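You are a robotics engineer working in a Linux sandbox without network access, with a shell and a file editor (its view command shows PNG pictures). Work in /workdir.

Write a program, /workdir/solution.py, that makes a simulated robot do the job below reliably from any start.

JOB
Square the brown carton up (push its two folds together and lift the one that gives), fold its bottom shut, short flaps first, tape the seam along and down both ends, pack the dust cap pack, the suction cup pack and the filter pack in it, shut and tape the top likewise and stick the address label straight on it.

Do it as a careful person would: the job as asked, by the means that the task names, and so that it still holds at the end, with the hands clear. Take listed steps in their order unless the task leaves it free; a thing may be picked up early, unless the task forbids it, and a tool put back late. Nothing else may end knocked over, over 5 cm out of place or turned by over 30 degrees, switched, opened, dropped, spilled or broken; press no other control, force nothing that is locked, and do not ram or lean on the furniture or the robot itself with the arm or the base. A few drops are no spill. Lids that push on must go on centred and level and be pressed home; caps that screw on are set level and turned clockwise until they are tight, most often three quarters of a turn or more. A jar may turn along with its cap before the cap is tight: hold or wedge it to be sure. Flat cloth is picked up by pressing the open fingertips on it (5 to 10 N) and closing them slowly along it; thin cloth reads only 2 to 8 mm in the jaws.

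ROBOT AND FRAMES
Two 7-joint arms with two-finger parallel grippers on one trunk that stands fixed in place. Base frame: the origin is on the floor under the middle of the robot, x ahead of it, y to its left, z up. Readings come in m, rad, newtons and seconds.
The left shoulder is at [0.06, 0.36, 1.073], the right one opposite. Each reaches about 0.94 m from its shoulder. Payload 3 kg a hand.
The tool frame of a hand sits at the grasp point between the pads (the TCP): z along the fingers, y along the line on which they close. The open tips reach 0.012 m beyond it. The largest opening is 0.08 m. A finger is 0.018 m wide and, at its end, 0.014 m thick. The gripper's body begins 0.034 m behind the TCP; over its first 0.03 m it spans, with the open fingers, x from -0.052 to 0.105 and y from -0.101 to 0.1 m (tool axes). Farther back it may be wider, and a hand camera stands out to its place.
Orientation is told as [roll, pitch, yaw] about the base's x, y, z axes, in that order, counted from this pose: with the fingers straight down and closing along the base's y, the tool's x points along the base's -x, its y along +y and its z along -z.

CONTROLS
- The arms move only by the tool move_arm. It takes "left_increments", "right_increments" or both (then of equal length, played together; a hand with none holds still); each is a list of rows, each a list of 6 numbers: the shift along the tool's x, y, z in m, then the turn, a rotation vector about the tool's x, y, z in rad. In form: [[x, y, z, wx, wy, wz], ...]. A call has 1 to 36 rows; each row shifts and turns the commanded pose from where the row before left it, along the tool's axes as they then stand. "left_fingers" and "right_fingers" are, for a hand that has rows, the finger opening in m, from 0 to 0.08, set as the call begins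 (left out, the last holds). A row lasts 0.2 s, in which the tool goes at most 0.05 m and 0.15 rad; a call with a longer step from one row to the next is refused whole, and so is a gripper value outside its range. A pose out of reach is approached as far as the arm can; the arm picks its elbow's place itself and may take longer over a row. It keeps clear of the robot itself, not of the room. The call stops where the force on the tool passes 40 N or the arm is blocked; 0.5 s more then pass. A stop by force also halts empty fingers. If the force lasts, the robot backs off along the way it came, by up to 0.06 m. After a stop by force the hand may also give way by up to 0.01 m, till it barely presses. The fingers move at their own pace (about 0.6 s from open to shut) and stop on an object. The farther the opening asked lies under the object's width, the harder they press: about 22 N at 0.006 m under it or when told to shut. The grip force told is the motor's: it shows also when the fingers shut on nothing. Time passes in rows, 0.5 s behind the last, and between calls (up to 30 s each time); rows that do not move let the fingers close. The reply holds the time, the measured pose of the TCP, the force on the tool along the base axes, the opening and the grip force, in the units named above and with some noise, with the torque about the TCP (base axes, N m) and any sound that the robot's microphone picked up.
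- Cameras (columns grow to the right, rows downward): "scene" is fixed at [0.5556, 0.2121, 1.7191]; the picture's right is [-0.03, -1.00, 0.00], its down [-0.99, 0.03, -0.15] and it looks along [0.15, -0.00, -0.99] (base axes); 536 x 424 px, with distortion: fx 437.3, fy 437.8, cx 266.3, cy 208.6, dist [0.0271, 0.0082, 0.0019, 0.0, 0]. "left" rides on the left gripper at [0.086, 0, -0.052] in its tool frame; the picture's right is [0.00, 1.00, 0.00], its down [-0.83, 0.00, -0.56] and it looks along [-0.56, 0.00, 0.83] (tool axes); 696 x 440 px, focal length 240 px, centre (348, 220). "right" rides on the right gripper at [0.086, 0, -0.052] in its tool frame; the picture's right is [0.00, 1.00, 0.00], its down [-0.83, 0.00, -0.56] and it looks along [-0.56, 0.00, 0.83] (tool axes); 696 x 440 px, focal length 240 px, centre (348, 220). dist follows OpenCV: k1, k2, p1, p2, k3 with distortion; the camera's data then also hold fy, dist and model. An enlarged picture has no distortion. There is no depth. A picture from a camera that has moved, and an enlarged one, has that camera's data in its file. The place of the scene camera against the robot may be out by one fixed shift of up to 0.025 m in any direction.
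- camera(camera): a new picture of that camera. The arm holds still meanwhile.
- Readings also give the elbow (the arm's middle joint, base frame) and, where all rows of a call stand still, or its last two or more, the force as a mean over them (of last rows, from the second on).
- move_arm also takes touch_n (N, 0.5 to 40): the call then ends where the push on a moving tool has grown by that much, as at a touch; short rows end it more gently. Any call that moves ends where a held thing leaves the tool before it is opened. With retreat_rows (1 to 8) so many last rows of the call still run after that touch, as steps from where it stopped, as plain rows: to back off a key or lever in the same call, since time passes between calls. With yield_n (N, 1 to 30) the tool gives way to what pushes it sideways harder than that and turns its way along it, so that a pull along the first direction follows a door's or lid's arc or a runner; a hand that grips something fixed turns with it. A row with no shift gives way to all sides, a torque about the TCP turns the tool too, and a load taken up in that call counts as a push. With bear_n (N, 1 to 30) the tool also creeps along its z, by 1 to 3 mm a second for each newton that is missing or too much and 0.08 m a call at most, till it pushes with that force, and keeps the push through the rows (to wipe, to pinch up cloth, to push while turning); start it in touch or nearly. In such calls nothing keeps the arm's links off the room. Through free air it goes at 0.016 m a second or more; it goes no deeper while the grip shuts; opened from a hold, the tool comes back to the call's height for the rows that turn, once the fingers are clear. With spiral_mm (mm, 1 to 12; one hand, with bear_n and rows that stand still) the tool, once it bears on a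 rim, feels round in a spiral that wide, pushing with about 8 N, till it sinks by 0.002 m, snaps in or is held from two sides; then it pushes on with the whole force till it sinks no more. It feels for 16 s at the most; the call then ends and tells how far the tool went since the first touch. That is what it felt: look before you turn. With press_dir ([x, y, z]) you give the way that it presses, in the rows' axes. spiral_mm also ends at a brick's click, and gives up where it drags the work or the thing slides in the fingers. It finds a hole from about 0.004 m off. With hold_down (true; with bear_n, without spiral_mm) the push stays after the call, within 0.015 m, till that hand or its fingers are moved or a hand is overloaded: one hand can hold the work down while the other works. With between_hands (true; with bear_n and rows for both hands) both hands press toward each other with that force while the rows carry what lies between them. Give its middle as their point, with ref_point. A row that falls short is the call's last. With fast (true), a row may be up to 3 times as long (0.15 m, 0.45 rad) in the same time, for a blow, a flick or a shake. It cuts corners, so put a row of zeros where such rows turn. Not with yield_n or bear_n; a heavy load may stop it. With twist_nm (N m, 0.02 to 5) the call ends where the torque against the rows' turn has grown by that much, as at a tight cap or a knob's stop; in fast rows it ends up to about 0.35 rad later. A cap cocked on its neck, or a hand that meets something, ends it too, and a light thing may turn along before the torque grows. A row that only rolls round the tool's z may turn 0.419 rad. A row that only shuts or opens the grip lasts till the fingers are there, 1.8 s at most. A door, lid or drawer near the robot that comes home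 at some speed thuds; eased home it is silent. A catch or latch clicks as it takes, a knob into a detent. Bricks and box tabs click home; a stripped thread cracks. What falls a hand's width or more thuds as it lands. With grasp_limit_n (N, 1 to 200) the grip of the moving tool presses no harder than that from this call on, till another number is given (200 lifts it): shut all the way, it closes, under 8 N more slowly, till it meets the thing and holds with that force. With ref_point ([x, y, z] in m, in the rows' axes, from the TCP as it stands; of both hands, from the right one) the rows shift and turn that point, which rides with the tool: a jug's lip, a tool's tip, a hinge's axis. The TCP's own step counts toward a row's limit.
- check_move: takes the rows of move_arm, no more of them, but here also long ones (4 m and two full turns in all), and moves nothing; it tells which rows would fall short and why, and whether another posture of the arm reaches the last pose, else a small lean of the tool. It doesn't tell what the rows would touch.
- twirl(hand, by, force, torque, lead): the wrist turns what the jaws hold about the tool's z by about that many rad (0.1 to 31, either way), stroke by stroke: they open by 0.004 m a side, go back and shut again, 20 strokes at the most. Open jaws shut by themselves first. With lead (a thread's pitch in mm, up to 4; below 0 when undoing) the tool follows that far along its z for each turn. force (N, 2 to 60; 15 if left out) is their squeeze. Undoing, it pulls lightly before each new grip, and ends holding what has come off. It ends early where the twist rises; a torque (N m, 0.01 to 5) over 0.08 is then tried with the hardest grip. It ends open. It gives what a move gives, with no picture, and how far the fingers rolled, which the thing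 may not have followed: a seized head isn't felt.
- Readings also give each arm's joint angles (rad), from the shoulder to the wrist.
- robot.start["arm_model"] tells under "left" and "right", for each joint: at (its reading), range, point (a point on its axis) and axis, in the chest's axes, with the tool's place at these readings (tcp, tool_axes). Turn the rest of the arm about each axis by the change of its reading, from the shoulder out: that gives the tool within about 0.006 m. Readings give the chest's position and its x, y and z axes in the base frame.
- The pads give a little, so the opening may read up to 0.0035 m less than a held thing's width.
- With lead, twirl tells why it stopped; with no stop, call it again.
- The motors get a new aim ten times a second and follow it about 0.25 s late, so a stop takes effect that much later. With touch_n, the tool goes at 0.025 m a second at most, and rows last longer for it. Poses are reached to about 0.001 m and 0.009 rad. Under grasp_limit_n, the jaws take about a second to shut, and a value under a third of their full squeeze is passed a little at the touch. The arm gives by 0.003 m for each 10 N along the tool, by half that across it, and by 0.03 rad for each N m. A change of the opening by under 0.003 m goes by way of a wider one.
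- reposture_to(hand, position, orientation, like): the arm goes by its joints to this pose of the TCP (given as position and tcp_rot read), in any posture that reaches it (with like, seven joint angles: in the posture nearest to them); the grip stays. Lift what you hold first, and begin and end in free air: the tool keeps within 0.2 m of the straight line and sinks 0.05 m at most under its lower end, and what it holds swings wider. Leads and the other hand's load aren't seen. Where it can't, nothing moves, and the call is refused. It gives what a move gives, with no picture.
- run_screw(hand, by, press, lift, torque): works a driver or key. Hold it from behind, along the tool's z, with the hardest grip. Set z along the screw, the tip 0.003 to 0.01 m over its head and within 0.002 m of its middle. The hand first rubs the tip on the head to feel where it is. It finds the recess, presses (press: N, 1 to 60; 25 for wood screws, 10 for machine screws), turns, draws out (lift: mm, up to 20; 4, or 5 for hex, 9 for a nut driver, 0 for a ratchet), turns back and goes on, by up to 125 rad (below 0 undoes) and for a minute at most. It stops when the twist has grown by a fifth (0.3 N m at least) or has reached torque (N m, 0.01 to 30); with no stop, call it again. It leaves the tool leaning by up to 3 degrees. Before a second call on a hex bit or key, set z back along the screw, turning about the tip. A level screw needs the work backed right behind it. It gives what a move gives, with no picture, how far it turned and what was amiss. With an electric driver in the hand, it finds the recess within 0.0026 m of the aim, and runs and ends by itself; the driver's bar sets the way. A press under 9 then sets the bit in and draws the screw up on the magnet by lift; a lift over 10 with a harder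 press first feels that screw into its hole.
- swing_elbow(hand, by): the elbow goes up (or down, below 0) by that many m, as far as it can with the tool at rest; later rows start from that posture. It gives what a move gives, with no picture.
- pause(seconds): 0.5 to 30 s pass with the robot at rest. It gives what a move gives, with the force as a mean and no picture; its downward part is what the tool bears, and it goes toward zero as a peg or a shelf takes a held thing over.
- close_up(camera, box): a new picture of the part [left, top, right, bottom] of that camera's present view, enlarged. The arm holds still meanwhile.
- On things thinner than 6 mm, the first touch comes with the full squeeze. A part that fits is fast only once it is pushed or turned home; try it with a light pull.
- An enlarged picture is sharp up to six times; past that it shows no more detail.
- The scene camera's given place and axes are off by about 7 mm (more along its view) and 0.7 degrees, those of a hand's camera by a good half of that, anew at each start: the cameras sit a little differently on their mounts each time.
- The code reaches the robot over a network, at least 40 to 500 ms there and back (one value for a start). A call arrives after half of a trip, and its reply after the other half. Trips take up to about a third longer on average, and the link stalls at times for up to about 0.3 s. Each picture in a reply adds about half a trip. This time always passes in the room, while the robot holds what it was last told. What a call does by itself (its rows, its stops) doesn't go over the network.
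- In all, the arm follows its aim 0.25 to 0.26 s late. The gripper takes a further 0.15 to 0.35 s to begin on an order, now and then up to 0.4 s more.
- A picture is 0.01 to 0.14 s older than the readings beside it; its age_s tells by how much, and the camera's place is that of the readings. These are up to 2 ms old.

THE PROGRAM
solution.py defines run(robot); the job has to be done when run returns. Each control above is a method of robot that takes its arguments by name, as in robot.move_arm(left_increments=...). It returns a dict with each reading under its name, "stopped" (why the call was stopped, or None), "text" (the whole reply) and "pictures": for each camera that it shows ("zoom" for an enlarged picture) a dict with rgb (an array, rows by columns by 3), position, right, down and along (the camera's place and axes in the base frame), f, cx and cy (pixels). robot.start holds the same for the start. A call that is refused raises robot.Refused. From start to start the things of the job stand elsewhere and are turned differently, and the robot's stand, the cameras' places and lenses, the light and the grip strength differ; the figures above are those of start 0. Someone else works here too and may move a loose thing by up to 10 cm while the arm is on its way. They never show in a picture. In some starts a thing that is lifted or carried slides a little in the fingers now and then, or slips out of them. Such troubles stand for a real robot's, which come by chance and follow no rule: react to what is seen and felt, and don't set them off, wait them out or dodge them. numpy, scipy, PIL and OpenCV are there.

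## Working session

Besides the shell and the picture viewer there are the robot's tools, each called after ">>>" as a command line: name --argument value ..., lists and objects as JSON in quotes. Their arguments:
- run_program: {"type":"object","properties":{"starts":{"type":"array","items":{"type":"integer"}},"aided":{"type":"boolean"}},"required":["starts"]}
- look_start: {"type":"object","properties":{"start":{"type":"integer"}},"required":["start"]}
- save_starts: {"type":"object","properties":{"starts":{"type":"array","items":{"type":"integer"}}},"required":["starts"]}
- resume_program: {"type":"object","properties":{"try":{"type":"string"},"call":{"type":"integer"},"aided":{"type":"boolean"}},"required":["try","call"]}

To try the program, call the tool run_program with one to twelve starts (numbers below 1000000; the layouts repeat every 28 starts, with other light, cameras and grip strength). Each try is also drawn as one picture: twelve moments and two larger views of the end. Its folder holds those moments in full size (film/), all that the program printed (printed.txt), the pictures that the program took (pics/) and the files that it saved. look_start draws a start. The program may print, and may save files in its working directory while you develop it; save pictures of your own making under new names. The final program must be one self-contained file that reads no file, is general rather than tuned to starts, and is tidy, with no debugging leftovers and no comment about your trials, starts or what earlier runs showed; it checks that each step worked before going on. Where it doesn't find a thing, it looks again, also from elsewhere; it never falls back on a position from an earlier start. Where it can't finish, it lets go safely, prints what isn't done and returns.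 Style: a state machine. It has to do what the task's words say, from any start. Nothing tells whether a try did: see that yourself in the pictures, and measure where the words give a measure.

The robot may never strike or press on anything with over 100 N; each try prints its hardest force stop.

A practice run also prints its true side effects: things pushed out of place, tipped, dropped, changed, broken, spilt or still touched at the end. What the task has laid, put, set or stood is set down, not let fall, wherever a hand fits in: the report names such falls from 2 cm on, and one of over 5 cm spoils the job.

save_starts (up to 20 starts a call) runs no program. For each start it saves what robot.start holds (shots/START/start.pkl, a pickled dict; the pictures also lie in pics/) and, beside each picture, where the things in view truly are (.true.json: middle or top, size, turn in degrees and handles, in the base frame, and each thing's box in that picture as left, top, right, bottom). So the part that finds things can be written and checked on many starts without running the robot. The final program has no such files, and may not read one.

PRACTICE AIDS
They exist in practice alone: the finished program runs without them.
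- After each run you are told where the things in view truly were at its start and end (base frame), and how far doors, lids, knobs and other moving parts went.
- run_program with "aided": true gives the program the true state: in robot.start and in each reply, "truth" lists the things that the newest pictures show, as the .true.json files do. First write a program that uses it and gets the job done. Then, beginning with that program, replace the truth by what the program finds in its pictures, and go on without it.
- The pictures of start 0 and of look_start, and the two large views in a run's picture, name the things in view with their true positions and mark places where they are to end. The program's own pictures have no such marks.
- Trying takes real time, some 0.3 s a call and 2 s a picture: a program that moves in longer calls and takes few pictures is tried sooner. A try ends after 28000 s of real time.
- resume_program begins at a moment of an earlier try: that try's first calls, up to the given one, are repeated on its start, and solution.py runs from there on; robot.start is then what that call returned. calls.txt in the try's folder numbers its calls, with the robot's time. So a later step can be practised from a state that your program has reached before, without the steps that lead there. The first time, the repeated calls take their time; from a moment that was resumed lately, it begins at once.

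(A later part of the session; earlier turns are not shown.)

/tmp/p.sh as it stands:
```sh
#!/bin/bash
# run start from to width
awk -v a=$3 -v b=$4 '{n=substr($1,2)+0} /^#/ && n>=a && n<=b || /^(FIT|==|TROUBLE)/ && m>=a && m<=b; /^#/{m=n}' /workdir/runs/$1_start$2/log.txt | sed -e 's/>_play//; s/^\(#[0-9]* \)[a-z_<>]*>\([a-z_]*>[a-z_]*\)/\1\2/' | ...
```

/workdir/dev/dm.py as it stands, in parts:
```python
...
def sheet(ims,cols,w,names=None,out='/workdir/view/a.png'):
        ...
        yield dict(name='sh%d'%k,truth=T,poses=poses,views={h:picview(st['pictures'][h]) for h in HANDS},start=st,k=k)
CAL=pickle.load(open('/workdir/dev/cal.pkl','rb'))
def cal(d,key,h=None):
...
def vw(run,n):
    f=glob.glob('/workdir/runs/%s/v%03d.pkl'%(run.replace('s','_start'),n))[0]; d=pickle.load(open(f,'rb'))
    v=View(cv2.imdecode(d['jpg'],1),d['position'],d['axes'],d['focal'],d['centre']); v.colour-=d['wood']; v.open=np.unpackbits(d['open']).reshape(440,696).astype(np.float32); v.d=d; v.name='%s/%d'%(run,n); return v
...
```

>>> run_program --starts '[140,141,142,143,144,145,146,147,148,149,150,151]' --aided true

```text
start 140: the program ran to its end; ended at 1199 s after 524 calls; force stops 0; side effects: none; picture: runs/102_start140/film.png
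truly, at the start (base frame, m): brown carton middle [0.686, 0.379, 0.742], turned -57.0 degrees; dust cap pack middle [0.656, 0.03, 0.76], turned -29.0 degrees; brown carton inside top [0.65, 0.356, 0.818], turned -57.0 degrees; suction cup pack middle [0.898, 0.153, 0.758], turned -148.0 degrees; filter pack middle [0.612, -0.077, 0.756], turned 0.0 degrees; address label middle [0.841, -0.001, 0.815], turned -83.0 degrees; brown carton left bottom flap middle [0.598, 0.364, 0.748], turned to 0.0 degrees (shut 90.0, open 0.0); brown carton left wall middle [0.667, 0.409, 0.748], turned to 2.0 degrees (shut 90.0, open 0.0); brown carton front bottom flap middle [0.613, 0.332, 0.742], turned to 0.0 degrees (shut 90.0, open 0.0); brown carton left top flap middle [0.736, 0.454, 0.748], turned to 0.0 degrees (shut 90.0, open 0.0); brown carton front top flap middle [0.758, 0.426, 0.742], turned to 0.0 degrees (shut 90.0, open 0.0); red tape gun middle [0.753, 0.599, 0.769], turned -3.0 degrees; brown carton right bottom flap middle [0.718, 0.179, 0.744], turned to -0.0 degrees (shut 90.0, open 0.0); brown carton back bottom flap middle [0.695, 0.206, 0.751], turned to 0.0 degrees (shut 90.0, open 0.0)
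truly, at the end (base frame, m): brown carton middle [0.588, 0.262, 0.79], turned 31.0 degrees; address label middle [0.637, 0.168, 0.84], turned -58.0 degrees; red tape gun middle [0.749, 0.599, 0.769], turned -3.0 degrees; brown carton front top flap middle [0.608, 0.229, 0.838], turned to 90.2 degrees (shut 90.0, open 0.0)
truly, parts that move: brown carton left bottom flap turns from 90 (shut) to 0 (open) degrees: 0 at the start, 0 to 117 on the way, 89.7 at the end; brown carton left wall turns from 90 (shut) to 0 (open) degrees: 2 at the start, 2 to 134.3 on the way, 88.7 at the end; brown carton front bottom flap turns from 90 (shut) to 0 (open) degrees: 0 at the start, 0 to 90.3 on the way, 90 at the end; brown carton left top flap turns from 90 (shut) to 0 (open) degrees: 0 at the start, 0 to 119.3 on the way, 90 at the end; brown carton front top flap turns from 90 (shut) to 0 (open) degrees: 0 at the start, -82.9 to 90.3 on the way, 90.2 at the end; brown carton right bottom flap turns from 90 (shut) to 0 (open) degrees: -0 at the start, -0 to 119.2 on the way, 89.7 at the end; brown carton back bottom flap turns from 90 (shut) to 0 (open) degrees: 0 at the start, 0 to 90.3 on the way, 90 at the end; brown carton back wall turns from 90 (shut) to 0 (open) degrees: 178 at the start, 45.7 to 178 on the way, 91.3 at the end
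; done; 5; calls; 524; ##########################

start 141: the program ran to its end; ended at 1251 s after 473 calls; force stops 0; side effects: none; picture: runs/102_start141/film.png
truly, at the start (base frame, m): dust cap pack middle [0.589, 0.024, 0.76], turned 160.0 degrees; brown carton inside top [0.617, 0.36, 0.818], turned -93.0 degrees; suction cup pack middle [0.681, -0.024, 0.758], turned 86.0 degrees; filter pack middle [0.626, -0.15, 0.756], turned 7.0 degrees; address label middle [0.85, -0.05, 0.815], turned -92.0 degrees; brown carton left bottom flap middle [0.578, 0.397, 0.748], turned to 0.0 degrees (shut 90.0, open 0.0); brown carton front bottom flap middle [0.573, 0.362, 0.742], turned to 0.0 degrees (shut 90.0, open 0.0); brown carton left wall middle [0.661, 0.392, 0.748], turned to 2.0 degrees (shut 90.0, open 0.0); brown carton back bottom flap middle [0.564, 0.212, 0.751], turned to 0.0 degrees (shut 90.0, open 0.0); brown carton right bottom flap middle [0.566, 0.177, 0.744], turned to -0.0 degrees (shut 90.0, open 0.0); brown carton back wall middle [0.65, 0.208, 0.751], turned to 178.0 degrees (shut 90.0, open 0.0); brown carton right wall middle [0.648, 0.172, 0.744], turned to 2.0 degrees (shut 90.0, open 0.0); brown carton left top flap middle [0.743, 0.388, 0.748], turned to 0.0 degrees (shut 90.0, open 0.0); brown carton front top flap middle [0.745, 0.352, 0.742], turned to 0.0 degrees (shut 90.0, open 0.0); brown carton right top flap middle [0.731, 0.168, 0.744], turned to -0.0 degrees (shut 90.0, open 0.0); label feeder middle [0.876, -0.051, 0.777], turned -92.0 degrees
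truly, at the end (base frame, m): brown carton middle [0.581, 0.261, 0.79], turned 32.0 degrees; address label middle [0.63, 0.169, 0.84], turned -57.0 degrees; red tape gun middle [0.78, 0.604, 0.769], turned -6.0 degrees; brown carton front top flap middle [0.601, 0.229, 0.838], turned to 90.1 degrees (shut 90.0, open 0.0)
truly, parts that move: brown carton left bottom flap turns from 90 (shut) to 0 (open) degrees: 0 at the start, 0 to 115.8 on the way, 89.7 at the end; brown carton front bottom flap turns from 90 (shut) to 0 (open) degrees: 0 at the start, 0 to 90.3 on the way, 90 at the end; brown carton left wall turns from 90 (shut) to 0 (open) degrees: 2 at the start, 2 to 130.6 on the way, 87.6 at the end; brown carton back bottom flap turns from 90 (shut) to 0 (open) degrees: 0 at the start, 0 to 90.3 on the way, 90 at the end; brown carton right bottom flap turns from 90 (shut) to 0 (open) degrees: -0 at the start, -0 to 125 on the way, 89.7 at the end; brown carton back wall turns from 90 (shut) to 0 (open) degrees: 178 at the start, 49.4 to 178 on the way, 92.4 at the end; brown carton right wall turns from 90 (shut) to 0 (open) degrees: 2 at the start, 2 to 130.6 on the way, 87.6 at the end; brown carton left top flap turns from 90 (shut) to 0 (open) degrees: 0 at the start, 0 to 116.8 on the way, 89.9 at the end
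; done; 5; calls; 473; ##########################

start 142: the program ran to its end; ended at 1293 s after 549 calls; force stops 0; side effects: none; picture: runs/102_start142/film.png
truly, at the start (base frame, m): brown carton middle [0.741, 0.37, 0.742], turned -80.0 degrees; dust cap pack middle [0.684, -0.187, 0.76], turned 113.0 degrees; brown carton inside top [0.7, 0.363, 0.818], turned -80.0 degrees; suction cup pack middle [0.667, 0.03, 0.758], turned -175.0 degrees; filter pack middle [0.711, -0.08, 0.756], turned -21.0 degrees; address label middle [0.866, -0.019, 0.815], turned -71.0 degrees; brown carton front bottom flap middle [0.656, 0.355, 0.742], turned to 0.0 degrees (shut 90.0, open 0.0); brown carton left bottom flap middle [0.654, 0.391, 0.748], turned to 0.0 degrees (shut 90.0, open 0.0); brown carton back bottom flap middle [0.681, 0.208, 0.751], turned to 0.0 degrees (shut 90.0, open 0.0); brown carton right bottom flap middle [0.691, 0.174, 0.744], turned to -0.0 degrees (shut 90.0, open 0.0); brown carton left wall middle [0.735, 0.404, 0.748], turned to 2.0 degrees (shut 90.0, open 0.0); brown carton back wall middle [0.767, 0.222, 0.751], turned to 178.0 degrees (shut 90.0, open 0.0); brown carton right wall middle [0.772, 0.187, 0.744], turned to 2.0 degrees (shut 90.0, open 0.0)
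truly, at the end (base frame, m): brown carton middle [0.582, 0.259, 0.79], turned 33.0 degrees; address label middle [0.628, 0.167, 0.84], turned -56.0 degrees; red tape gun middle [0.765, 0.663, 0.769], turned -20.0 degrees; brown carton front top flap middle [0.603, 0.226, 0.838], turned to 90.2 degrees (shut 90.0, open 0.0)
truly, parts that move: brown carton front bottom flap turns from 90 (shut) to 0 (open) degrees: 0 at the start, 0 to 90.3 on the way, 90 at the end; brown carton left bottom flap turns from 90 (shut) to 0 (open) degrees: 0 at the start, 0 to 114.6 on the way, 89.7 at the end; brown carton back bottom flap turns from 90 (shut) to 0 (open) degrees: 0 at the start, 0 to 90.3 on the way, 90 at the end; brown carton right bottom flap turns from 90 (shut) to 0 (open) degrees: -0 at the start, -0 to 128.9 on the way, 89.7 at the end; brown carton left wall turns from 90 (shut) to 0 (open) degrees: 2 at the start, 2 to 131.2 on the way, 87.5 at the end; brown carton back wall turns from 90 (shut) to 0 (open) degrees: 178 at the start, 48.8 to 178 on the way, 92.5 at the end; brown carton right wall turns from 90 (shut) to 0 (open) degrees: 2 at the start, 2 to 131.2 on the way, 87.5 at the end; brown carton left top flap turns from 90 (shut) to 0 (open) degrees: 0 at the start, 0 to 113.9 on the way, 89.9 at the end
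; done; 5; calls; 549; ##########################; #298 pack: the dust cap pack is not in the hand; #336 pack: stopped in row 18 (left hand): the arm was blocked

start 143: the program ran to its end; ended at 1356 s after 543 calls; force stops 0; side effects: none; picture: runs/102_start143/film.png
truly, at the start (base frame, m): dust cap pack middle [0.608, 0.06, 0.76], turned -164.0 degrees; brown carton inside top [0.712, 0.36, 0.818], turned -91.0 degrees; suction cup pack middle [0.726, 0.033, 0.758], turned -123.0 degrees; filter pack middle [0.616, -0.065, 0.756], turned -125.0 degrees; address label middle [0.833, -0.049, 0.815], turned -90.0 degrees; brown carton left bottom flap middle [0.672, 0.396, 0.748], turned to 0.0 degrees (shut 90.0, open 0.0); brown carton front bottom flap middle [0.667, 0.361, 0.742], turned to 0.0 degrees (shut 90.0, open 0.0); brown carton back bottom flap middle [0.665, 0.211, 0.751], turned to 0.0 degrees (shut 90.0, open 0.0); brown carton left wall middle [0.754, 0.395, 0.748], turned to 2.0 degrees (shut 90.0, open 0.0); brown carton right bottom flap middle [0.669, 0.176, 0.744], turned to -0.0 degrees (shut 90.0, open 0.0); brown carton back wall middle [0.752, 0.21, 0.751], turned to 178.0 degrees (shut 90.0, open 0.0); brown carton left top flap middle [0.837, 0.394, 0.748], turned to 0.0 degrees (shut 90.0, open 0.0); brown carton front top flap middle [0.84, 0.358, 0.742], turned to 0.0 degrees (shut 90.0, open 0.0); brown carton back top flap middle [0.838, 0.209, 0.751], turned to 0.0 degrees (shut 90.0, open 0.0); red tape gun middle [0.737, 0.668, 0.769], turned 5.0 degrees
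truly, at the end (base frame, m): brown carton middle [0.582, 0.26, 0.79], turned 32.0 degrees; address label middle [0.633, 0.17, 0.84], turned -57.0 degrees; red tape gun middle [0.738, 0.668, 0.769], turned 5.0 degrees; brown carton front top flap middle [0.602, 0.228, 0.838], turned to 90.2 degrees (shut 90.0, open 0.0)
truly, parts that move: brown carton left bottom flap turns from 90 (shut) to 0 (open) degrees: 0 at the start, 0 to 120.9 on the way, 89.7 at the end; brown carton front bottom flap turns from 90 (shut) to 0 (open) degrees: 0 at the start, -0.5 to 90.3 on the way, 90 at the end; brown carton back bottom flap turns from 90 (shut) to 0 (open) degrees: 0 at the start, -1.1 to 90.3 on the way, 90 at the end; brown carton left wall turns from 90 (shut) to 0 (open) degrees: 2 at the start, 2 to 130.6 on the way, 87.8 at the end; brown carton right bottom flap turns from 90 (shut) to 0 (open) degrees: -0 at the start, -0 to 117.1 on the way, 89.7 at the end; brown carton back wall turns from 90 (shut) to 0 (open) degrees: 178 at the start, 49.4 to 178 on the way, 92.2 at the end; brown carton left top flap turns from 90 (shut) to 0 (open) degrees: 0 at the start, 0 to 118.7 on the way, 90 at the end; brown carton front top flap turns from 90 (shut) to 0 (open) degrees: 0 at the start, -81.2 to 90.3 on the way, 90.2 at the end
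; done; 5; calls; 543; ##########################; #279 make_room: stopped in row 15 (left hand): the arm was blocked; #429 return_gun: stopped in row 12 (left hand): the held thing left; #462 right_fallen_gun: stopped in row 5 (left hand): the held thing left

start 144: the program ran to its end; ended at 1298 s after 481 calls; force stops 0; side effects: none; picture: runs/102_start144/film.png
truly, at the start (base frame, m): dust cap pack middle [0.579, -0.117, 0.76], turned -101.0 degrees; brown carton inside top [0.678, 0.38, 0.818], turned -90.0 degrees; suction cup pack middle [0.694, -0.044, 0.758], turned 160.0 degrees; filter pack middle [0.719, -0.151, 0.756], turned 85.0 degrees; address label middle [0.855, -0.005, 0.815], turned -90.0 degrees; brown carton back bottom flap middle [0.634, 0.23, 0.751], turned to 0.0 degrees (shut 90.0, open 0.0); brown carton front bottom flap middle [0.634, 0.38, 0.742], turned to 0.0 degrees (shut 90.0, open 0.0); brown carton right bottom flap middle [0.638, 0.195, 0.744], turned to -0.0 degrees (shut 90.0, open 0.0); brown carton left bottom flap middle [0.638, 0.415, 0.748], turned to 0.0 degrees (shut 90.0, open 0.0); brown carton back wall middle [0.72, 0.23, 0.751], turned to 178.0 degrees (shut 90.0, open 0.0); brown carton right wall middle [0.72, 0.194, 0.744], turned to 2.0 degrees (shut 90.0, open 0.0); brown carton left wall middle [0.72, 0.415, 0.748], turned to 2.0 degrees (shut 90.0, open 0.0)
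truly, at the end (base frame, m): brown carton middle [0.582, 0.265, 0.79], turned 32.0 degrees; address label middle [0.632, 0.174, 0.84], turned -57.0 degrees; red tape gun middle [0.733, 0.621, 0.769], turned -10.0 degrees; brown carton front top flap middle [0.602, 0.232, 0.838], turned to 90.1 degrees (shut 90.0, open 0.0)
truly, parts that move: brown carton back bottom flap turns from 90 (shut) to 0 (open) degrees: 0 at the start, 0 to 90.3 on the way, 90 at the end; brown carton front bottom flap turns from 90 (shut) to 0 (open) degrees: 0 at the start, 0 to 90.3 on the way, 90 at the end; brown carton right bottom flap turns from 90 (shut) to 0 (open) degrees: -0 at the start, -0 to 126.2 on the way, 89.7 at the end; brown carton left bottom flap turns from 90 (shut) to 0 (open) degrees: 0 at the start, 0 to 115.7 on the way, 89.7 at the end; brown carton back wall turns from 90 (shut) to 0 (open) degrees: 178 at the start, 49.1 to 178 on the way, 92.4 at the end; brown carton right wall turns from 90 (shut) to 0 (open) degrees: 2 at the start, 2 to 130.9 on the way, 87.6 at the end; brown carton left wall turns from 90 (shut) to 0 (open) degrees: 2 at the start, 2 to 130.9 on the way, 87.6 at the end; brown carton left top flap turns from 90 (shut) to 0 (open) degrees: 0 at the start, 0 to 115.5 on the way, 89.9 at the end
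; done; 5; calls; 481; ##########################

start 145: the program ran to its end; ended at 1334 s after 537 calls; force stops 0; side effects: tape gun on the floor; picture: runs/102_start145/film.png
truly, at the start (base frame, m): dust cap pack middle [0.695, 0.039, 0.76], turned 131.0 degrees; brown carton inside top [0.7, 0.398, 0.818], turned -107.0 degrees; suction cup pack middle [0.91, 0.203, 0.758], turned 164.0 degrees; filter pack middle [0.803, -0.082, 0.756], turned 179.0 degrees; address label middle [0.898, 0.046, 0.815], turned -69.0 degrees; brown carton back bottom flap middle [0.613, 0.268, 0.751], turned to 0.0 degrees (shut 90.0, open 0.0); brown carton front bottom flap middle [0.658, 0.411, 0.742], turned to 0.0 degrees (shut 90.0, open 0.0); brown carton left bottom flap middle [0.672, 0.443, 0.748], turned to 0.0 degrees (shut 90.0, open 0.0); brown carton right wall middle [0.685, 0.208, 0.744], turned to 2.0 degrees (shut 90.0, open 0.0); brown carton right bottom flap middle [0.606, 0.233, 0.744], turned to -0.0 degrees (shut 90.0, open 0.0); brown carton right top flap middle [0.763, 0.184, 0.744], turned to -0.0 degrees (shut 90.0, open 0.0); brown carton back wall middle [0.695, 0.242, 0.751], turned to 178.0 degrees (shut 90.0, open 0.0); brown carton back top flap middle [0.778, 0.216, 0.751], turned to 0.0 degrees (shut 90.0, open 0.0); brown carton left wall middle [0.75, 0.418, 0.748], turned to 2.0 degrees (shut 90.0, open 0.0)
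truly, at the end (base frame, m): brown carton middle [0.627, 0.218, 0.79], turned 32.0 degrees; filter pack middle [0.667, 0.155, 0.795], turned 122.0 degrees; address label middle [0.898, 0.046, 0.815], turned -69.0 degrees
truly, parts that move: brown carton back bottom flap turns from 90 (shut) to 0 (open) degrees: 0 at the start, 0 to 90.3 on the way, 90 at the end; brown carton front bottom flap turns from 90 (shut) to 0 (open) degrees: 0 at the start, 0 to 90.3 on the way, 90 at the end; brown carton left bottom flap turns from 90 (shut) to 0 (open) degrees: 0 at the start, 0 to 113.9 on the way, 89.7 at the end; brown carton right wall turns from 90 (shut) to 0 (open) degrees: 2 at the start, 2 to 135 on the way, 87.6 at the end; brown carton right bottom flap turns from 90 (shut) to 0 (open) degrees: -0 at the start, -0 to 125.5 on the way, 89.7 at the end; brown carton right top flap turns from 90 (shut) to 0 (open) degrees: -0 at the start, -0 to 118.1 on the way, 88.9 at the end; brown carton back wall turns from 90 (shut) to 0 (open) degrees: 178 at the start, 45 to 178 on the way, 92.4 at the end; brown carton back top flap turns from 90 (shut) to 0 (open) degrees: 0 at the start, -2.1 to 90.3 on the way, 59.1 at the end
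; done; 3; calls; 537; #############; #319 pack: stopped in row 5 (left hand): the held thing left ; #442 fetch_gun: the tape gun is not in the hand; #476 right_fallen_gun: the tape gun is not to be seen clearly; #490 fetch_gun: the tape gun is not to be seen; #504 fetch_gun: the tape gun is not to be seen; #518 fetch_gun: the tape gun is not to be seen; #532 fetch_gun: the tape gun is not to be seen

start 146: the program ran to its end; ended at 1942 s after 705 calls; force stops 3, the hardest at 40 N; side effects: none; picture: runs/102_start146/film.png
truly, at the start (base frame, m): dust cap pack middle [0.804, -0.121, 0.76], turned 115.0 degrees; brown carton inside top [0.607, 0.323, 0.818], turned -89.0 degrees; suction cup pack middle [0.892, 0.176, 0.758], turned -130.0 degrees; filter pack middle [0.685, 0.005, 0.756], turned 23.0 degrees; address label middle [0.863, 0.021, 0.815], turned -84.0 degrees; brown carton left bottom flap middle [0.566, 0.358, 0.748], turned to 0.0 degrees (shut 90.0, open 0.0); brown carton front bottom flap middle [0.563, 0.322, 0.742], turned to 0.0 degrees (shut 90.0, open 0.0); brown carton left wall middle [0.649, 0.359, 0.748], turned to 2.0 degrees (shut 90.0, open 0.0); brown carton back bottom flap middle [0.565, 0.172, 0.751], turned to 0.0 degrees (shut 90.0, open 0.0); brown carton back wall middle [0.652, 0.174, 0.751], turned to 178.0 degrees (shut 90.0, open 0.0); brown carton left top flap middle [0.731, 0.36, 0.748], turned to 0.0 degrees (shut 90.0, open 0.0); brown carton front top flap middle [0.736, 0.325, 0.742], turned to 0.0 degrees (shut 90.0, open 0.0)
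truly, at the end (base frame, m): brown carton middle [0.58, 0.248, 0.79], turned 28.0 degrees; dust cap pack middle [0.682, 0.21, 0.767], turned -63.0 degrees; suction cup pack middle [0.615, 0.186, 0.761], turned 118.0 degrees; filter pack middle [0.616, 0.186, 0.795], turned -62.0 degrees; address label middle [0.863, 0.021, 0.815], turned -84.0 degrees; red tape gun middle [0.695, 0.374, 0.769], turned 4.0 degrees; brown carton front top flap middle [0.595, 0.221, 0.861], turned to 53.0 degrees (shut 90.0, open 0.0)
truly, parts that move: brown carton left bottom flap turns from 90 (shut) to 0 (open) degrees: 0 at the start, 0 to 115.6 on the way, 89.7 at the end; brown carton front bottom flap turns from 90 (shut) to 0 (open) degrees: 0 at the start, -0.6 to 90.3 on the way, 90 at the end; brown carton left wall turns from 90 (shut) to 0 (open) degrees: 2 at the start, 2 to 132.2 on the way, 87.7 at the end; brown carton back bottom flap turns from 90 (shut) to 0 (open) degrees: 0 at the start, 0 to 90.3 on the way, 90 at the end; brown carton back wall turns from 90 (shut) to 0 (open) degrees: 178 at the start, 47.8 to 178 on the way, 92.4 at the end; brown carton left top flap turns from 90 (shut) to 0 (open) degrees: 0 at the start, 0 to 117 on the way, 88.7 at the end; brown carton front top flap turns from 90 (shut) to 0 (open) degrees: 0 at the start, -80 to 90.3 on the way, 53 at the end; brown carton back top flap turns from 90 (shut) to 0 (open) degrees: 0 at the start, -0.8 to 90.3 on the way, 52.8 at the end
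; done; 3; calls; 705; #############; #31 clear_packs: something is in the way of the fingers; #72 clear_packs: stopped in row 5 (left hand): the held thing left ; #235 tape: stopped in row 15 (left hand): the held thing left; #251 right_fallen_gun: stopped in row 2 (left hand): the force on the too; #265 right_fallen_gun: stopped in row 2 (left hand): the force on the too; #454 fetch_gun: stopped in row 3 (left hand): the force on the too; #467 right_fallen_gun: something is in the way of the fingers; #480 right_fallen_gun: something is in the way of the fingers

start 147: the program ran to its end; ended at 1302 s after 533 calls; force stops 0; side effects: none; picture: runs/102_start147/film.png
truly, at the start (base frame, m): dust cap pack middle [0.728, 0.039, 0.76], turned 60.0 degrees; brown carton inside top [0.644, 0.338, 0.818], turned -78.0 degrees; suction cup pack middle [0.631, -0.127, 0.758], turned 54.0 degrees; filter pack middle [0.778, -0.101, 0.756], turned 44.0 degrees; address label middle [0.837, 0.047, 0.815], turned -93.0 degrees; brown carton left bottom flap middle [0.598, 0.363, 0.748], turned to 0.0 degrees (shut 90.0, open 0.0); brown carton front bottom flap middle [0.601, 0.328, 0.742], turned to 0.0 degrees (shut 90.0, open 0.0); brown carton back bottom flap middle [0.633, 0.182, 0.751], turned to 0.0 degrees (shut 90.0, open 0.0); brown carton left wall middle [0.678, 0.381, 0.748], turned to 2.0 degrees (shut 90.0, open 0.0)
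truly, at the end (base frame, m): brown carton middle [0.583, 0.289, 0.79], turned 32.0 degrees; address label middle [0.635, 0.199, 0.84], turned -56.0 degrees; red tape gun middle [0.729, 0.607, 0.769], turned -10.0 degrees; brown carton front top flap middle [0.603, 0.257, 0.838], turned to 90.1 degrees (shut 90.0, open 0.0); brown carton right top flap middle [0.689, 0.263, 0.834], turned to 89.9 degrees (shut 90.0, open 0.0)
truly, parts that move: brown carton left bottom flap turns from 90 (shut) to 0 (open) degrees: 0 at the start, 0 to 113.3 on the way, 89.7 at the end; brown carton front bottom flap turns from 90 (shut) to 0 (open) degrees: 0 at the start, 0 to 90.3 on the way, 89.9 at the end; brown carton back bottom flap turns from 90 (shut) to 0 (open) degrees: 0 at the start, 0 to 90.3 on the way, 89.9 at the end; brown carton left wall turns from 90 (shut) to 0 (open) degrees: 2 at the start, 2 to 130.5 on the way, 87.8 at the end; brown carton left top flap turns from 90 (shut) to 0 (open) degrees: 0 at the start, 0 to 116.8 on the way, 89.9 at the end; brown carton back wall turns from 90 (shut) to 0 (open) degrees: 178 at the start, 49.5 to 178 on the way, 92.2 at the end; brown carton front top flap turns from 90 (shut) to 0 (open) degrees: 0 at the start, -82.2 to 90.3 on the way, 90.1 at the end; brown carton back top flap turns from 90 (shut) to 0 (open) degrees: 0 at the start, -2.3 to 90.3 on the way, 90.2 at the end
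; done; 5; calls; 533; ##########################; #282 pack: the dust cap pack is not in the hand

start 148: the program ran to its end; ended at 1324 s after 539 calls; force stops 1, the hardest at 40 N; side effects: none; picture: runs/102_start148/film.png
truly, at the start (base frame, m): dust cap pack middle [0.68, 0.056, 0.76], turned -109.0 degrees; brown carton inside top [0.675, 0.412, 0.818], turned -70.0 degrees; suction cup pack middle [0.779, 0.084, 0.758], turned 122.0 degrees; filter pack middle [0.683, -0.067, 0.756], turned 144.0 degrees; address label middle [0.913, 0.061, 0.815], turned -85.0 degrees; brown carton left bottom flap middle [0.626, 0.431, 0.748], turned to 0.0 degrees (shut 90.0, open 0.0); brown carton front bottom flap middle [0.634, 0.397, 0.742], turned to 0.0 degrees (shut 90.0, open 0.0); brown carton left wall middle [0.703, 0.459, 0.748], turned to 2.0 degrees (shut 90.0, open 0.0); brown carton back bottom flap middle [0.685, 0.256, 0.751], turned to 0.0 degrees (shut 90.0, open 0.0); brown carton right bottom flap middle [0.7, 0.224, 0.744], turned to -0.0 degrees (shut 90.0, open 0.0); brown carton back wall middle [0.766, 0.285, 0.751], turned to 178.0 degrees (shut 90.0, open 0.0); brown carton left top flap middle [0.781, 0.487, 0.748], turned to 0.0 degrees (shut 90.0, open 0.0); brown carton front top flap middle [0.796, 0.455, 0.742], turned to 0.0 degrees (shut 90.0, open 0.0)
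truly, at the end (base frame, m): brown carton middle [0.632, 0.255, 0.79], turned 32.0 degrees; address label middle [0.681, 0.16, 0.84], turned -58.0 degrees; red tape gun middle [0.804, 0.673, 0.769], turned -5.0 degrees
truly, parts that move: brown carton left bottom flap turns from 90 (shut) to 0 (open) degrees: 0 at the start, 0 to 112.8 on the way, 89.7 at the end; brown carton front bottom flap turns from 90 (shut) to 0 (open) degrees: 0 at the start, 0 to 90.3 on the way, 90 at the end; brown carton left wall turns from 90 (shut) to 0 (open) degrees: 2 at the start, 2 to 130.8 on the way, 87.7 at the end; brown carton back bottom flap turns from 90 (shut) to 0 (open) degrees: 0 at the start, 0 to 90.3 on the way, 90 at the end; brown carton right bottom flap turns from 90 (shut) to 0 (open) degrees: -0 at the start, -0 to 127.8 on the way, 89.7 at the end; brown carton back wall turns from 90 (shut) to 0 (open) degrees: 178 at the start, 49.2 to 178 on the way, 92.3 at the end; brown carton left top flap turns from 90 (shut) to 0 (open) degrees: 0 at the start, 0 to 117.2 on the way, 89.7 at the end; brown carton front top flap turns from 90 (shut) to 0 (open) degrees: 0 at the start, -83.5 to 90.3 on the way, 89.9 at the end
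; done; 5; calls; 539; ##########################

start 149: the program ran to its end; ended at 1301 s after 496 calls; force stops 0; side effects: none; picture: runs/102_start149/film.png
truly, at the start (base frame, m): dust cap pack middle [0.615, -0.08, 0.76], turned -104.0 degrees; brown carton inside top [0.627, 0.379, 0.818], turned -66.0 degrees; suction cup pack middle [0.669, 0.033, 0.758], turned -137.0 degrees; filter pack middle [0.721, -0.098, 0.756], turned 7.0 degrees; address label middle [0.888, -0.02, 0.815], turned -95.0 degrees; brown carton left bottom flap middle [0.576, 0.395, 0.748], turned to 0.0 degrees (shut 90.0, open 0.0); brown carton front bottom flap middle [0.587, 0.361, 0.742], turned to 0.0 degrees (shut 90.0, open 0.0); brown carton back bottom flap middle [0.649, 0.225, 0.751], turned to 0.0 degrees (shut 90.0, open 0.0); brown carton right bottom flap middle [0.667, 0.194, 0.744], turned to -0.0 degrees (shut 90.0, open 0.0); brown carton left wall middle [0.651, 0.429, 0.748], turned to 2.0 degrees (shut 90.0, open 0.0); brown carton back wall middle [0.727, 0.26, 0.751], turned to 178.0 degrees (shut 90.0, open 0.0); brown carton left top flap middle [0.726, 0.463, 0.748], turned to 0.0 degrees (shut 90.0, open 0.0); brown carton front top flap middle [0.744, 0.432, 0.742], turned to 0.0 degrees (shut 90.0, open 0.0); brown carton back top flap middle [0.806, 0.296, 0.751], turned to 0.0 degrees (shut 90.0, open 0.0)
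truly, at the end (base frame, m): brown carton middle [0.588, 0.266, 0.79], turned 31.0 degrees; address label middle [0.64, 0.169, 0.84], turned -58.0 degrees; red tape gun middle [0.758, 0.665, 0.769], turned -14.0 degrees; brown carton front top flap middle [0.608, 0.233, 0.838], turned to 90.2 degrees (shut 90.0, open 0.0)
truly, parts that move: brown carton left bottom flap turns from 90 (shut) to 0 (open) degrees: 0 at the start, 0 to 109.4 on the way, 89.7 at the end; brown carton front bottom flap turns from 90 (shut) to 0 (open) degrees: 0 at the start, 0 to 90.3 on the way, 90 at the end; brown carton back bottom flap turns from 90 (shut) to 0 (open) degrees: 0 at the start, 0 to 90.3 on the way, 90 at the end; brown carton right bottom flap turns from 90 (shut) to 0 (open) degrees: -0 at the start, -0 to 127.4 on the way, 89.7 at the end; brown carton left wall turns from 90 (shut) to 0 (open) degrees: 2 at the start, 2 to 130.6 on the way, 87.5 at the end; brown carton back wall turns from 90 (shut) to 0 (open) degrees: 178 at the start, 49.4 to 178 on the way, 92.5 at the end; brown carton left top flap turns from 90 (shut) to 0 (open) degrees: 0 at the start, 0 to 121 on the way, 90 at the end; brown carton front top flap turns from 90 (shut) to 0 (open) degrees: 0 at the start, -81.6 to 90.3 on the way, 90.2 at the end
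; done; 5; calls; 496; ##########################

start 150: the program ran to its end; ended at 1234 s after 505 calls; force stops 0; side effects: none; picture: runs/102_start150/film.png
truly, at the start (base frame, m): dust cap pack middle [0.645, 0.002, 0.76], turned -34.0 degrees; brown carton inside top [0.602, 0.356, 0.818], turned -89.0 degrees; suction cup pack middle [0.82, -0.082, 0.758], turned 80.0 degrees; filter pack middle [0.662, -0.128, 0.756], turned 153.0 degrees; address label middle [0.866, 0.04, 0.815], turned -85.0 degrees; brown carton left bottom flap middle [0.561, 0.391, 0.748], turned to 0.0 degrees (shut 90.0, open 0.0); brown carton front bottom flap middle [0.558, 0.356, 0.742], turned to 0.0 degrees (shut 90.0, open 0.0); brown carton left wall middle [0.644, 0.392, 0.748], turned to 2.0 degrees (shut 90.0, open 0.0); brown carton back bottom flap middle [0.56, 0.206, 0.751], turned to 0.0 degrees (shut 90.0, open 0.0); brown carton left top flap middle [0.726, 0.393, 0.748], turned to 0.0 degrees (shut 90.0, open 0.0); brown carton back wall middle [0.646, 0.207, 0.751], turned to 178.0 degrees (shut 90.0, open 0.0); brown carton right bottom flap middle [0.564, 0.171, 0.744], turned to -0.0 degrees (shut 90.0, open 0.0); label feeder middle [0.892, 0.042, 0.777], turned -85.0 degrees; brown carton front top flap middle [0.73, 0.358, 0.742], turned to 0.0 degrees (shut 90.0, open 0.0); brown carton right wall middle [0.647, 0.172, 0.744], turned to 2.0 degrees (shut 90.0, open 0.0); brown carton right top flap middle [0.729, 0.173, 0.744], turned to -0.0 degrees (shut 90.0, open 0.0)
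truly, at the end (base frame, m): brown carton middle [0.58, 0.258, 0.79], turned 31.0 degrees; address label middle [0.628, 0.161, 0.84], turned -57.0 degrees; red tape gun middle [0.723, 0.648, 0.769], turned -2.0 degrees; brown carton front top flap middle [0.6, 0.225, 0.838], turned to 90.2 degrees (shut 90.0, open 0.0)
truly, parts that move: brown carton left bottom flap turns from 90 (shut) to 0 (open) degrees: 0 at the start, 0 to 115.4 on the way, 89.7 at the end; brown carton front bottom flap turns from 90 (shut) to 0 (open) degrees: 0 at the start, 0 to 90.3 on the way, 90 at the end; brown carton left wall turns from 90 (shut) to 0 (open) degrees: 2 at the start, 2 to 135 on the way, 88.2 at the end; brown carton back bottom flap turns from 90 (shut) to 0 (open) degrees: 0 at the start, 0 to 90.3 on the way, 90 at the end; brown carton left top flap turns from 90 (shut) to 0 (open) degrees: 0 at the start, 0 to 112.8 on the way, 89.9 at the end; brown carton back wall turns from 90 (shut) to 0 (open) degrees: 178 at the start, 45 to 178 on the way, 91.8 at the end; brown carton right bottom flap turns from 90 (shut) to 0 (open) degrees: -0 at the start, -0 to 124.4 on the way, 89.7 at the end; brown carton front top flap turns from 90 (shut) to 0 (open) degrees: 0 at the start, -83.1 to 90.3 on the way, 90.2 at the end
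; done; 5; calls; 505; ##########################; #297 pack: stopped in row 17 (right hand): the held thing lef

start 151: the program ran to its end; ended at 1291 s after 496 calls; force stops 0; side effects: tape gun on the floor; picture: runs/102_start151/film.png
truly, at the start (base frame, m): dust cap pack middle [0.787, -0.147, 0.76], turned -137.0 degrees; brown carton inside top [0.736, 0.419, 0.818], turned -122.0 degrees; suction cup pack middle [0.691, 0.051, 0.758], turned -174.0 degrees; filter pack middle [0.602, -0.146, 0.756], turned 42.0 degrees; address label middle [0.855, -0.005, 0.815], turned -90.0 degrees; brown carton back bottom flap middle [0.62, 0.315, 0.751], turned to 0.0 degrees (shut 90.0, open 0.0); brown carton right bottom flap middle [0.605, 0.283, 0.744], turned to -0.0 degrees (shut 90.0, open 0.0); brown carton back wall middle [0.693, 0.27, 0.751], turned to 178.0 degrees (shut 90.0, open 0.0); brown carton right wall middle [0.675, 0.24, 0.744], turned to 2.0 degrees (shut 90.0, open 0.0); label feeder middle [0.881, -0.005, 0.777], turned -90.0 degrees; brown carton front bottom flap middle [0.699, 0.443, 0.742], turned to 0.0 degrees (shut 90.0, open 0.0); brown carton left bottom flap middle [0.721, 0.47, 0.748], turned to 0.0 degrees (shut 90.0, open 0.0); brown carton back top flap middle [0.767, 0.224, 0.751], turned to 0.0 degrees (shut 90.0, open 0.0); brown carton right top flap middle [0.745, 0.196, 0.744], turned to -0.0 degrees (shut 90.0, open 0.0); brown carton left wall middle [0.791, 0.427, 0.748], turned to 2.0 degrees (shut 90.0, open 0.0)
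truly, at the end (base frame, m): brown carton middle [0.582, 0.249, 0.79], turned 31.0 degrees; dust cap pack middle [0.685, 0.215, 0.767], turned -57.0 degrees; filter pack middle [0.619, 0.189, 0.795], turned -59.0 degrees; address label middle [0.855, -0.005, 0.815], turned -90.0 degrees; brown carton front top flap middle [0.598, 0.223, 0.861], turned to 53.1 degrees (shut 90.0, open 0.0)
truly, parts that move: brown carton back bottom flap turns from 90 (shut) to 0 (open) degrees: 0 at the start, 0 to 90.3 on the way, 90 at the end; brown carton right bottom flap turns from 90 (shut) to 0 (open) degrees: -0 at the start, -0 to 127.5 on the way, 89.7 at the end; brown carton back wall turns from 90 (shut) to 0 (open) degrees: 178 at the start, 49.1 to 178 on the way, 92.6 at the end; brown carton right wall turns from 90 (shut) to 0 (open) degrees: 2 at the start, 2 to 130.9 on the way, 87.4 at the end; brown carton front bottom flap turns from 90 (shut) to 0 (open) degrees: 0 at the start, 0 to 90.3 on the way, 90 at the end; brown carton left bottom flap turns from 90 (shut) to 0 (open) degrees: 0 at the start, 0 to 112.7 on the way, 89.7 at the end; brown carton back top flap turns from 90 (shut) to 0 (open) degrees: 0 at the start, -1.4 to 90.3 on the way, 59.4 at the end; brown carton right top flap turns from 90 (shut) to 0 (open) degrees: -0 at the start, -0 to 118.3 on the way, 88.9 at the end
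; done; 3; calls; 496; #############; #204 return_gun: stopped in row 16 (left hand): the held thing left; #240 right_fallen_gun: the tape gun is not to be seen clearly; #435 fetch_gun: the tape gun is not to be seen; #449 fetch_gun: the tape gun is not to be seen; #463 fetch_gun: the tape gun is not to be seen; #477 fetch_gun: the tape gun is not to be seen; #491 fetch_gun: the tape gun is not to be seen
```

```bash
cd /workdir; /tmp/p.sh 102 145 433 443 230 | sed 's/ R(.*) g[0-9.]*//'; echo; /tmp/p.sh 102 151 199 206 230| sed 's/ R(.*) g[0-9.]*//'; echo;  /tmp/p.sh 102 146 231 266 200| sed 's/ R(.*) g[0-9.]*//' | grep -v "camera\|reposture\|ease"; grep -h "left the\|held thing" runs/102_start1{43,46,51}/calls.txt | cut -c1-300 | head
```

```text
#433 track>look camera
FIT #433 gun_in  1 [0.77  0.692] -11.2 [0.68] cpu 0.2 guess [-2. -1. -1.] roll 0 tilt 0 err [-0.9  1.1 -0.2]
#434 fetch_gun>grip_gun L(317 408 27) F(0.4 -0.0 0.2) g41.7
#435 fetch_gun>grip_gun touch=8 L(318 409 -16) F(-0.3 0.5 -0.2) g41.7
#436 grip_gun>grip L(318 410 -17) F(0.0 0.2 0.3) g21.8
#437 fetch_gun>raise_gun L(412 250 10) F(0.3 -0.1 0.0) g21.8 T0.28
#438 fetch_gun>raise_gun L(489 436 100) F(0.2 -1.3 0.1) g21.8 T0.21
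#439 fetch_gun>raise_gun L(271 220 110) F(0.9 0.7 4.1) g0.0 T0.03
#440 raise_gun>raise_elbow swing_elbow heard: thud, thud
#441 raise_gun>raise_elbow swing_elbow
#442 fetch_gun>gun_hold camera
FIT #442 handle_in None None  true [-111.6 -122.1 -205.9] -34.4
TROUBLE #442 fetch_gun the tape gun is not in the hand
#443 recover>let_go pause

#199 cut>roll bear_=4 L(123 -1 6) F(2.9 -0.2 0.6) g22.1 T-0.58 heard: snap
#200 lay_tape>leave L(145 -1 6) F(-0.0 -0.4 -0.2) g22.1 T-0.23
#201 lay_tape>leave L(269 221 131) F(0.6 -0.4 0.1) g21.8 T-0.05
#202 tape>lay_tape L(269 221 130) F(0.4 -0.0 0.9) g21.8 T-0.07
#203 tape>lay_tape L(270 221 130) F(-0.3 -0.4 0.5) g21.8 T-0.06
== #203 return_gun t=526 real=320
#204 return_gun>put_gun_down L(403 362 -13) F(-0.1 -0.2 5.2) g0.0 T0.01 G18 T0.02 STOP stopped in row 16 (left hand): the held thing left the tool; the comma heard: thud, thud
TROUBLE #204 return_gun stopped in row 16 (left hand): the held thing left the tool; the commanded pose is now the measured one
#205 recover>let_go pause
#206 recover>let_go L(293 330 143) F(0.0 0.2 -0.2) g11.9

#231 cut>roll bear_=4 L(127 -1 7) F(3.4 -0.4 0.5) g22.0 T-0.61
#232 cut>roll bear_=4 L(126 -1 4) F(1.8 -0.3 0.6) g22.0 T-0.61
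#233 cut>roll bear_=4 L(126 1 5) F(2.3 -0.2 0.8) g22.0 T-0.57 heard: snap
#234 lay_tape>leave L(146 0 5) F(-0.1 -0.2 0.1) g22.0 T-0.21
#235 lay_tape>leave L(273 221 130) F(-0.3 -0.3 4.7) g0.0 T0.00 STOP stopped in row 15 (left hand): the held thing left the tool; the comma heard: thud {bbf=90 fbf=
TROUBLE #235 tape stopped in row 15 (left hand): the held thing left the tool; the commanded pose is now the measured one
#236 recover>let_go pause
#237 recover>let_go STOP stopped in row 1 (left hand): the held thing left the tool; the comman {bbf=90 fbf=90 lbf=90 lw=88 rbf=90}
#238 recover>let_go
== #242 right_fallen_gun t=616 real=356
#243 travel>come L(113 243 216) F(-0.0 0.5 -0.6) g79.7
#245 travel>come L(243 413 238) F(-0.1 0.2 0.7) g79.7
FIT #246 gun_in  2 [0.692 0.368] 4.4 [0.56] cpu 21.4 guess [ -24. -209.    4.] roll 0 tilt 0 err [-1.5  0.4  0.4]
#247 travel>come L(97 106 137) F(1.3 0.0 0.4) g79.7
FIT #249 gun_in  1 [0.693 0.368] 3.3 [0.64] cpu 0.7 guess [ 1. -1. -1.] roll 0 tilt 0 err [-0.4 -0.1 -0.7]
#250 travel>come L(74 120 76) F(0.5 0.4 -0.4) g79.7
#251 grip_gun_from_above>grip_gun L(75 119 62) F(0.5 -0.1 4.4) g79.9 STOP stopped in row 2 (left hand): the force on the tool passed its limit a
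TROUBLE #251 right_fallen_gun stopped in row 2 (left hand): the force on the tool passed its limit at 40 N (the readings are from after the stop); the commanded pose is now the measured one
#252 recover>let_go L(75 118 105) F(-0.7 0.7 0.0) g79.9
== #256 right_fallen_gun t=660 real=399
#257 travel>come L(114 244 215) F(1.0 0.2 0.3) g79.9
#259 travel>come L(240 413 237) F(-0.2 -0.8 0.0) g79.9
FIT #260 gun_in  2 [0.692 0.368] 4.4 [0.56] cpu 21.1 guess [ -24. -209.    4.] roll 0 tilt 0 err [-1.4  0.1  0.4]
#261 travel>come L(102 105 137) F(-0.2 -1.1 0.9) g79.9
FIT #263 gun_in  1 [0.692 0.368] 3.3 [0.63] cpu 0.6 guess [ 1. -0. -1.] roll 0 tilt 0 err [-0.7 -0.1 -0.7]
#264 travel>come L(75 123 75) F(-0.6 -0.7 1.0) g79.9
#265 grip_gun_from_above>grip_gun L(75 121 62) F(-1.9 -0.0 4.9) g79.9 STOP stopped in row 2 (left hand): the force on the tool passed its limit a
TROUBLE #265 right_fallen_gun stopped in row 2 (left hand): the force on the tool passed its limit at 40 N (the readings are from after the stop); the commanded pose is now the measured one
#266 recover>let_go L(75 120 105) F(0.2 -0.4 -0.2) g79.9
```

```bash
cd /workdir; /tmp/p.sh 102 145 443 478 200 | grep "FIT\|heard"; /tmp/p.sh 102 151 205 242 200 | grep "FIT\|heard"; cat > /tmp/a.py <<'E'
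import sys; sys.path.insert(0,'/workdir/dev')
from dm import *
ims=[];names=[]
for run,lo in (('102_start145',442),('102_start151',205),('102_start146',243)):
    ns=[int(f[-7:-4]) for f in sorted(glob.glob('/workdir/runs/%s/v*.pkl'%run))]; ns=[n for n in ns if n>=lo][:3]
    for n in ns:
        v=vw(run.replace('_start','s'),n); ims.append(v.rgb); names.append(v.name); print(v.name,v.d['truth']['red tape gun']['centre'],v.d['table'])
sheet(ims,3,560,names)
E
cd /tmp; python3 a.py
```

```text
FIT #450 gun_in  2 [0.983 0.436] 102.3 [0.17] cpu 22.0 guess [ 214. -192.  102.] roll 90 tilt 67 err [ 233.1 -259.5   56.3]
FIT #452 gun_in  1 [1.    0.377] 162.0 [0.22] cpu 12.1 guess [ 231. -252.  162.] roll -90 tilt 67 err [ 250.3 -319.5  -64. ]
FIT #454 gun_in  1 [0.565 0.396] -0.3 [0.25] cpu 13.0 guess [-205. -232.   -0.] roll -90 tilt 67 err [-185.5 -299.6  -46.3]
FIT #456 gun_in  1 [0.996 0.527] 147.9 [0.25] cpu 12.2 guess [ 227. -102.  148.] roll -90 tilt 67 err [ 246.4 -169.   -78.1]
FIT #459 gun_in  1 [1.065 0.384] 120.1 [0.21] cpu 0.6 guess [  68. -143.  -28.] roll -90 tilt 67 err [ 314.6 -311.6   74.1]
FIT #461 gun_in  1 [1.071 0.346] 170.5 [0.26] cpu 2.3 guess [  74. -181.   23.] roll -90 tilt 67 err [ 320.8 -349.9  -55.5]
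FIT #464 gun_in  1 [1.062 0.351] 180.0 [0.26] cpu 0.6 guess [-9.  4. 10.] roll -90 tilt 67 err [ 312.2 -345.4  -46. ]
FIT #466 gun_in  1 [1.07  0.344] 172.4 [0.26] cpu 2.2 guess [-0. -2.  2.] roll -90 tilt 67 err [ 320.3 -352.4  -53.6]
FIT #469 gun_in  1 [1.062 0.35 ] 180.6 [0.26] cpu 0.6 guess [-8.  6.  8.] roll -90 tilt 67 err [ 312.  -346.   -45.4]
FIT #471 gun_in  1 [1.256 0.477] 193.7 [0.27] cpu 2.3 guess [185. 134.  21.] roll -90 tilt 67 err [ 505.6 -218.8  -32.3]
FIT #474 gun_in  1 [1.18  0.407] 233.1 [0.14] cpu 0.7 guess [-76. -71.  39.] roll -90 tilt 67 err [ 429.8 -289.3    7.1]
FIT #476 gun_in  1 [1.252 0.476] 194.1 [0.27] cpu 2.2 guess [-3. -1.  0.] roll -90 tilt 67 err [ 502.1 -220.   -31.9]
FIT #214 gun_in  2 [0.544 0.7  ] -90.0 [0.22] cpu 22.6 guess [-177.  123.  -90.] roll 180 tilt 89 err [-158.4  190.8  -50. ]
FIT #216 gun_in  1 [0.544 0.7  ] -89.7 [0.28] cpu 11.5 guess [-177.  123.  -90.] roll 180 tilt 89 err [-158.2  191.1  -49.7]
FIT #218 gun_in  1 [0.913 0.403] 128.1 [0.18] cpu 12.0 guess [ 192. -174.  128.] roll -90 tilt 89 err [ 210.8 -105.8  -11.9]
FIT #220 gun_in  1 [0.547 0.72 ] -88.3 [0.22] cpu 10.5 guess [-173.  143.  -88.] roll 180 tilt 89 err [-155.   210.9  -48.3]
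FIT #223 gun_in  1 [0.547 0.724] -88.3 [0.18] cpu 0.7 guess [ 3. 24.  1.] roll 180 tilt 89 err [-155.   214.9  -48.3]
FIT #225 gun_in  1 [0.543 0.701] -89.8 [0.27] cpu 2.3 guess [-1.  1. -0.] roll 180 tilt 89 err [-158.8  191.7  -49.8]
FIT #228 gun_in  1 [0.545 0.698] -89.5 [0.19] cpu 0.7 guess [ 2. -3.  0.] roll 180 tilt 89 err [-156.5  189.1  -49.5]
FIT #230 gun_in  1 [0.543 0.7  ] -89.9 [0.27] cpu 2.0 guess [-0. -0. -0.] roll 180 tilt 89 err [-158.9  191.3  -49.9]
FIT #233 gun_in  1 [0.546 0.724] -88.8 [0.18] cpu 0.7 guess [ 3. 23.  1.] roll 180 tilt 89 err [-155.7  214.6  -48.8]
FIT #235 gun_in  1 [0.569 0.764] -89.9 [0.26] cpu 2.2 guess [26. 63.  0.] roll -90 tilt 89 err [-133.2  254.7  -49.9]
FIT #238 gun_in  1 [0.547 0.699] -88.9 [0.19] cpu 0.6 guess [-22. -64.   1.] roll 180 tilt 89 err [-155.2  190.4  -48.9]
FIT #240 gun_in  1 [0.543 0.7  ] -89.8 [0.27] cpu 2.0 guess [-25. -64.   0.] roll 180 tilt 89 err [-158.5  191.1  -49.8]
102s145/442 [0.75, 0.696, 0.904] Table(near=np.float64(0.579288097023964), right=np.float64(-0.15137187540531158), left=np.float64(1.0486281245946885))
102s145/448 [0.75, 0.696, 0.904] Table(near=np.float64(0.579288097023964), right=np.float64(-0.15137187540531158), left=np.float64(1.0486281245946885))
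102s145/450 [0.75, 0.696, 0.904] Table(near=np.float64(0.579288097023964), right=np.float64(-0.15137187540531158), left=np.float64(1.0486281245946885))
102s151/212 [0.702, 0.509, 1.136] Table(near=np.float64(0.5303725290298462), right=np.float64(-0.20279802799224853), left=np.float64(0.9972019720077514))
102s151/214 [0.702, 0.509, 1.136] Table(near=np.float64(0.5303725290298462), right=np.float64(-0.20279802799224853), left=np.float64(0.9972019720077514))
102s151/216 [0.702, 0.509, 1.136] Table(near=np.float64(0.5303725290298462), right=np.float64(-0.20279802799224853), left=np.float64(0.9972019720077514))
102s146/244 [0.693, 0.368, 0.769] Table(near=np.float64(0.5259356874227524), right=np.float64(-0.20286359310150145), left=np.float64(0.9971364068984985))
102s146/246 [0.693, 0.368, 0.769] Table(near=np.float64(0.5259356874227524), right=np.float64(-0.20286359310150145), left=np.float64(0.9971364068984985))
102s146/249 [0.693, 0.368, 0.769] Table(near=np.float64(0.5259356874227524), right=np.float64(-0.20286359310150145), left=np.float64(0.9971364068984985))
```

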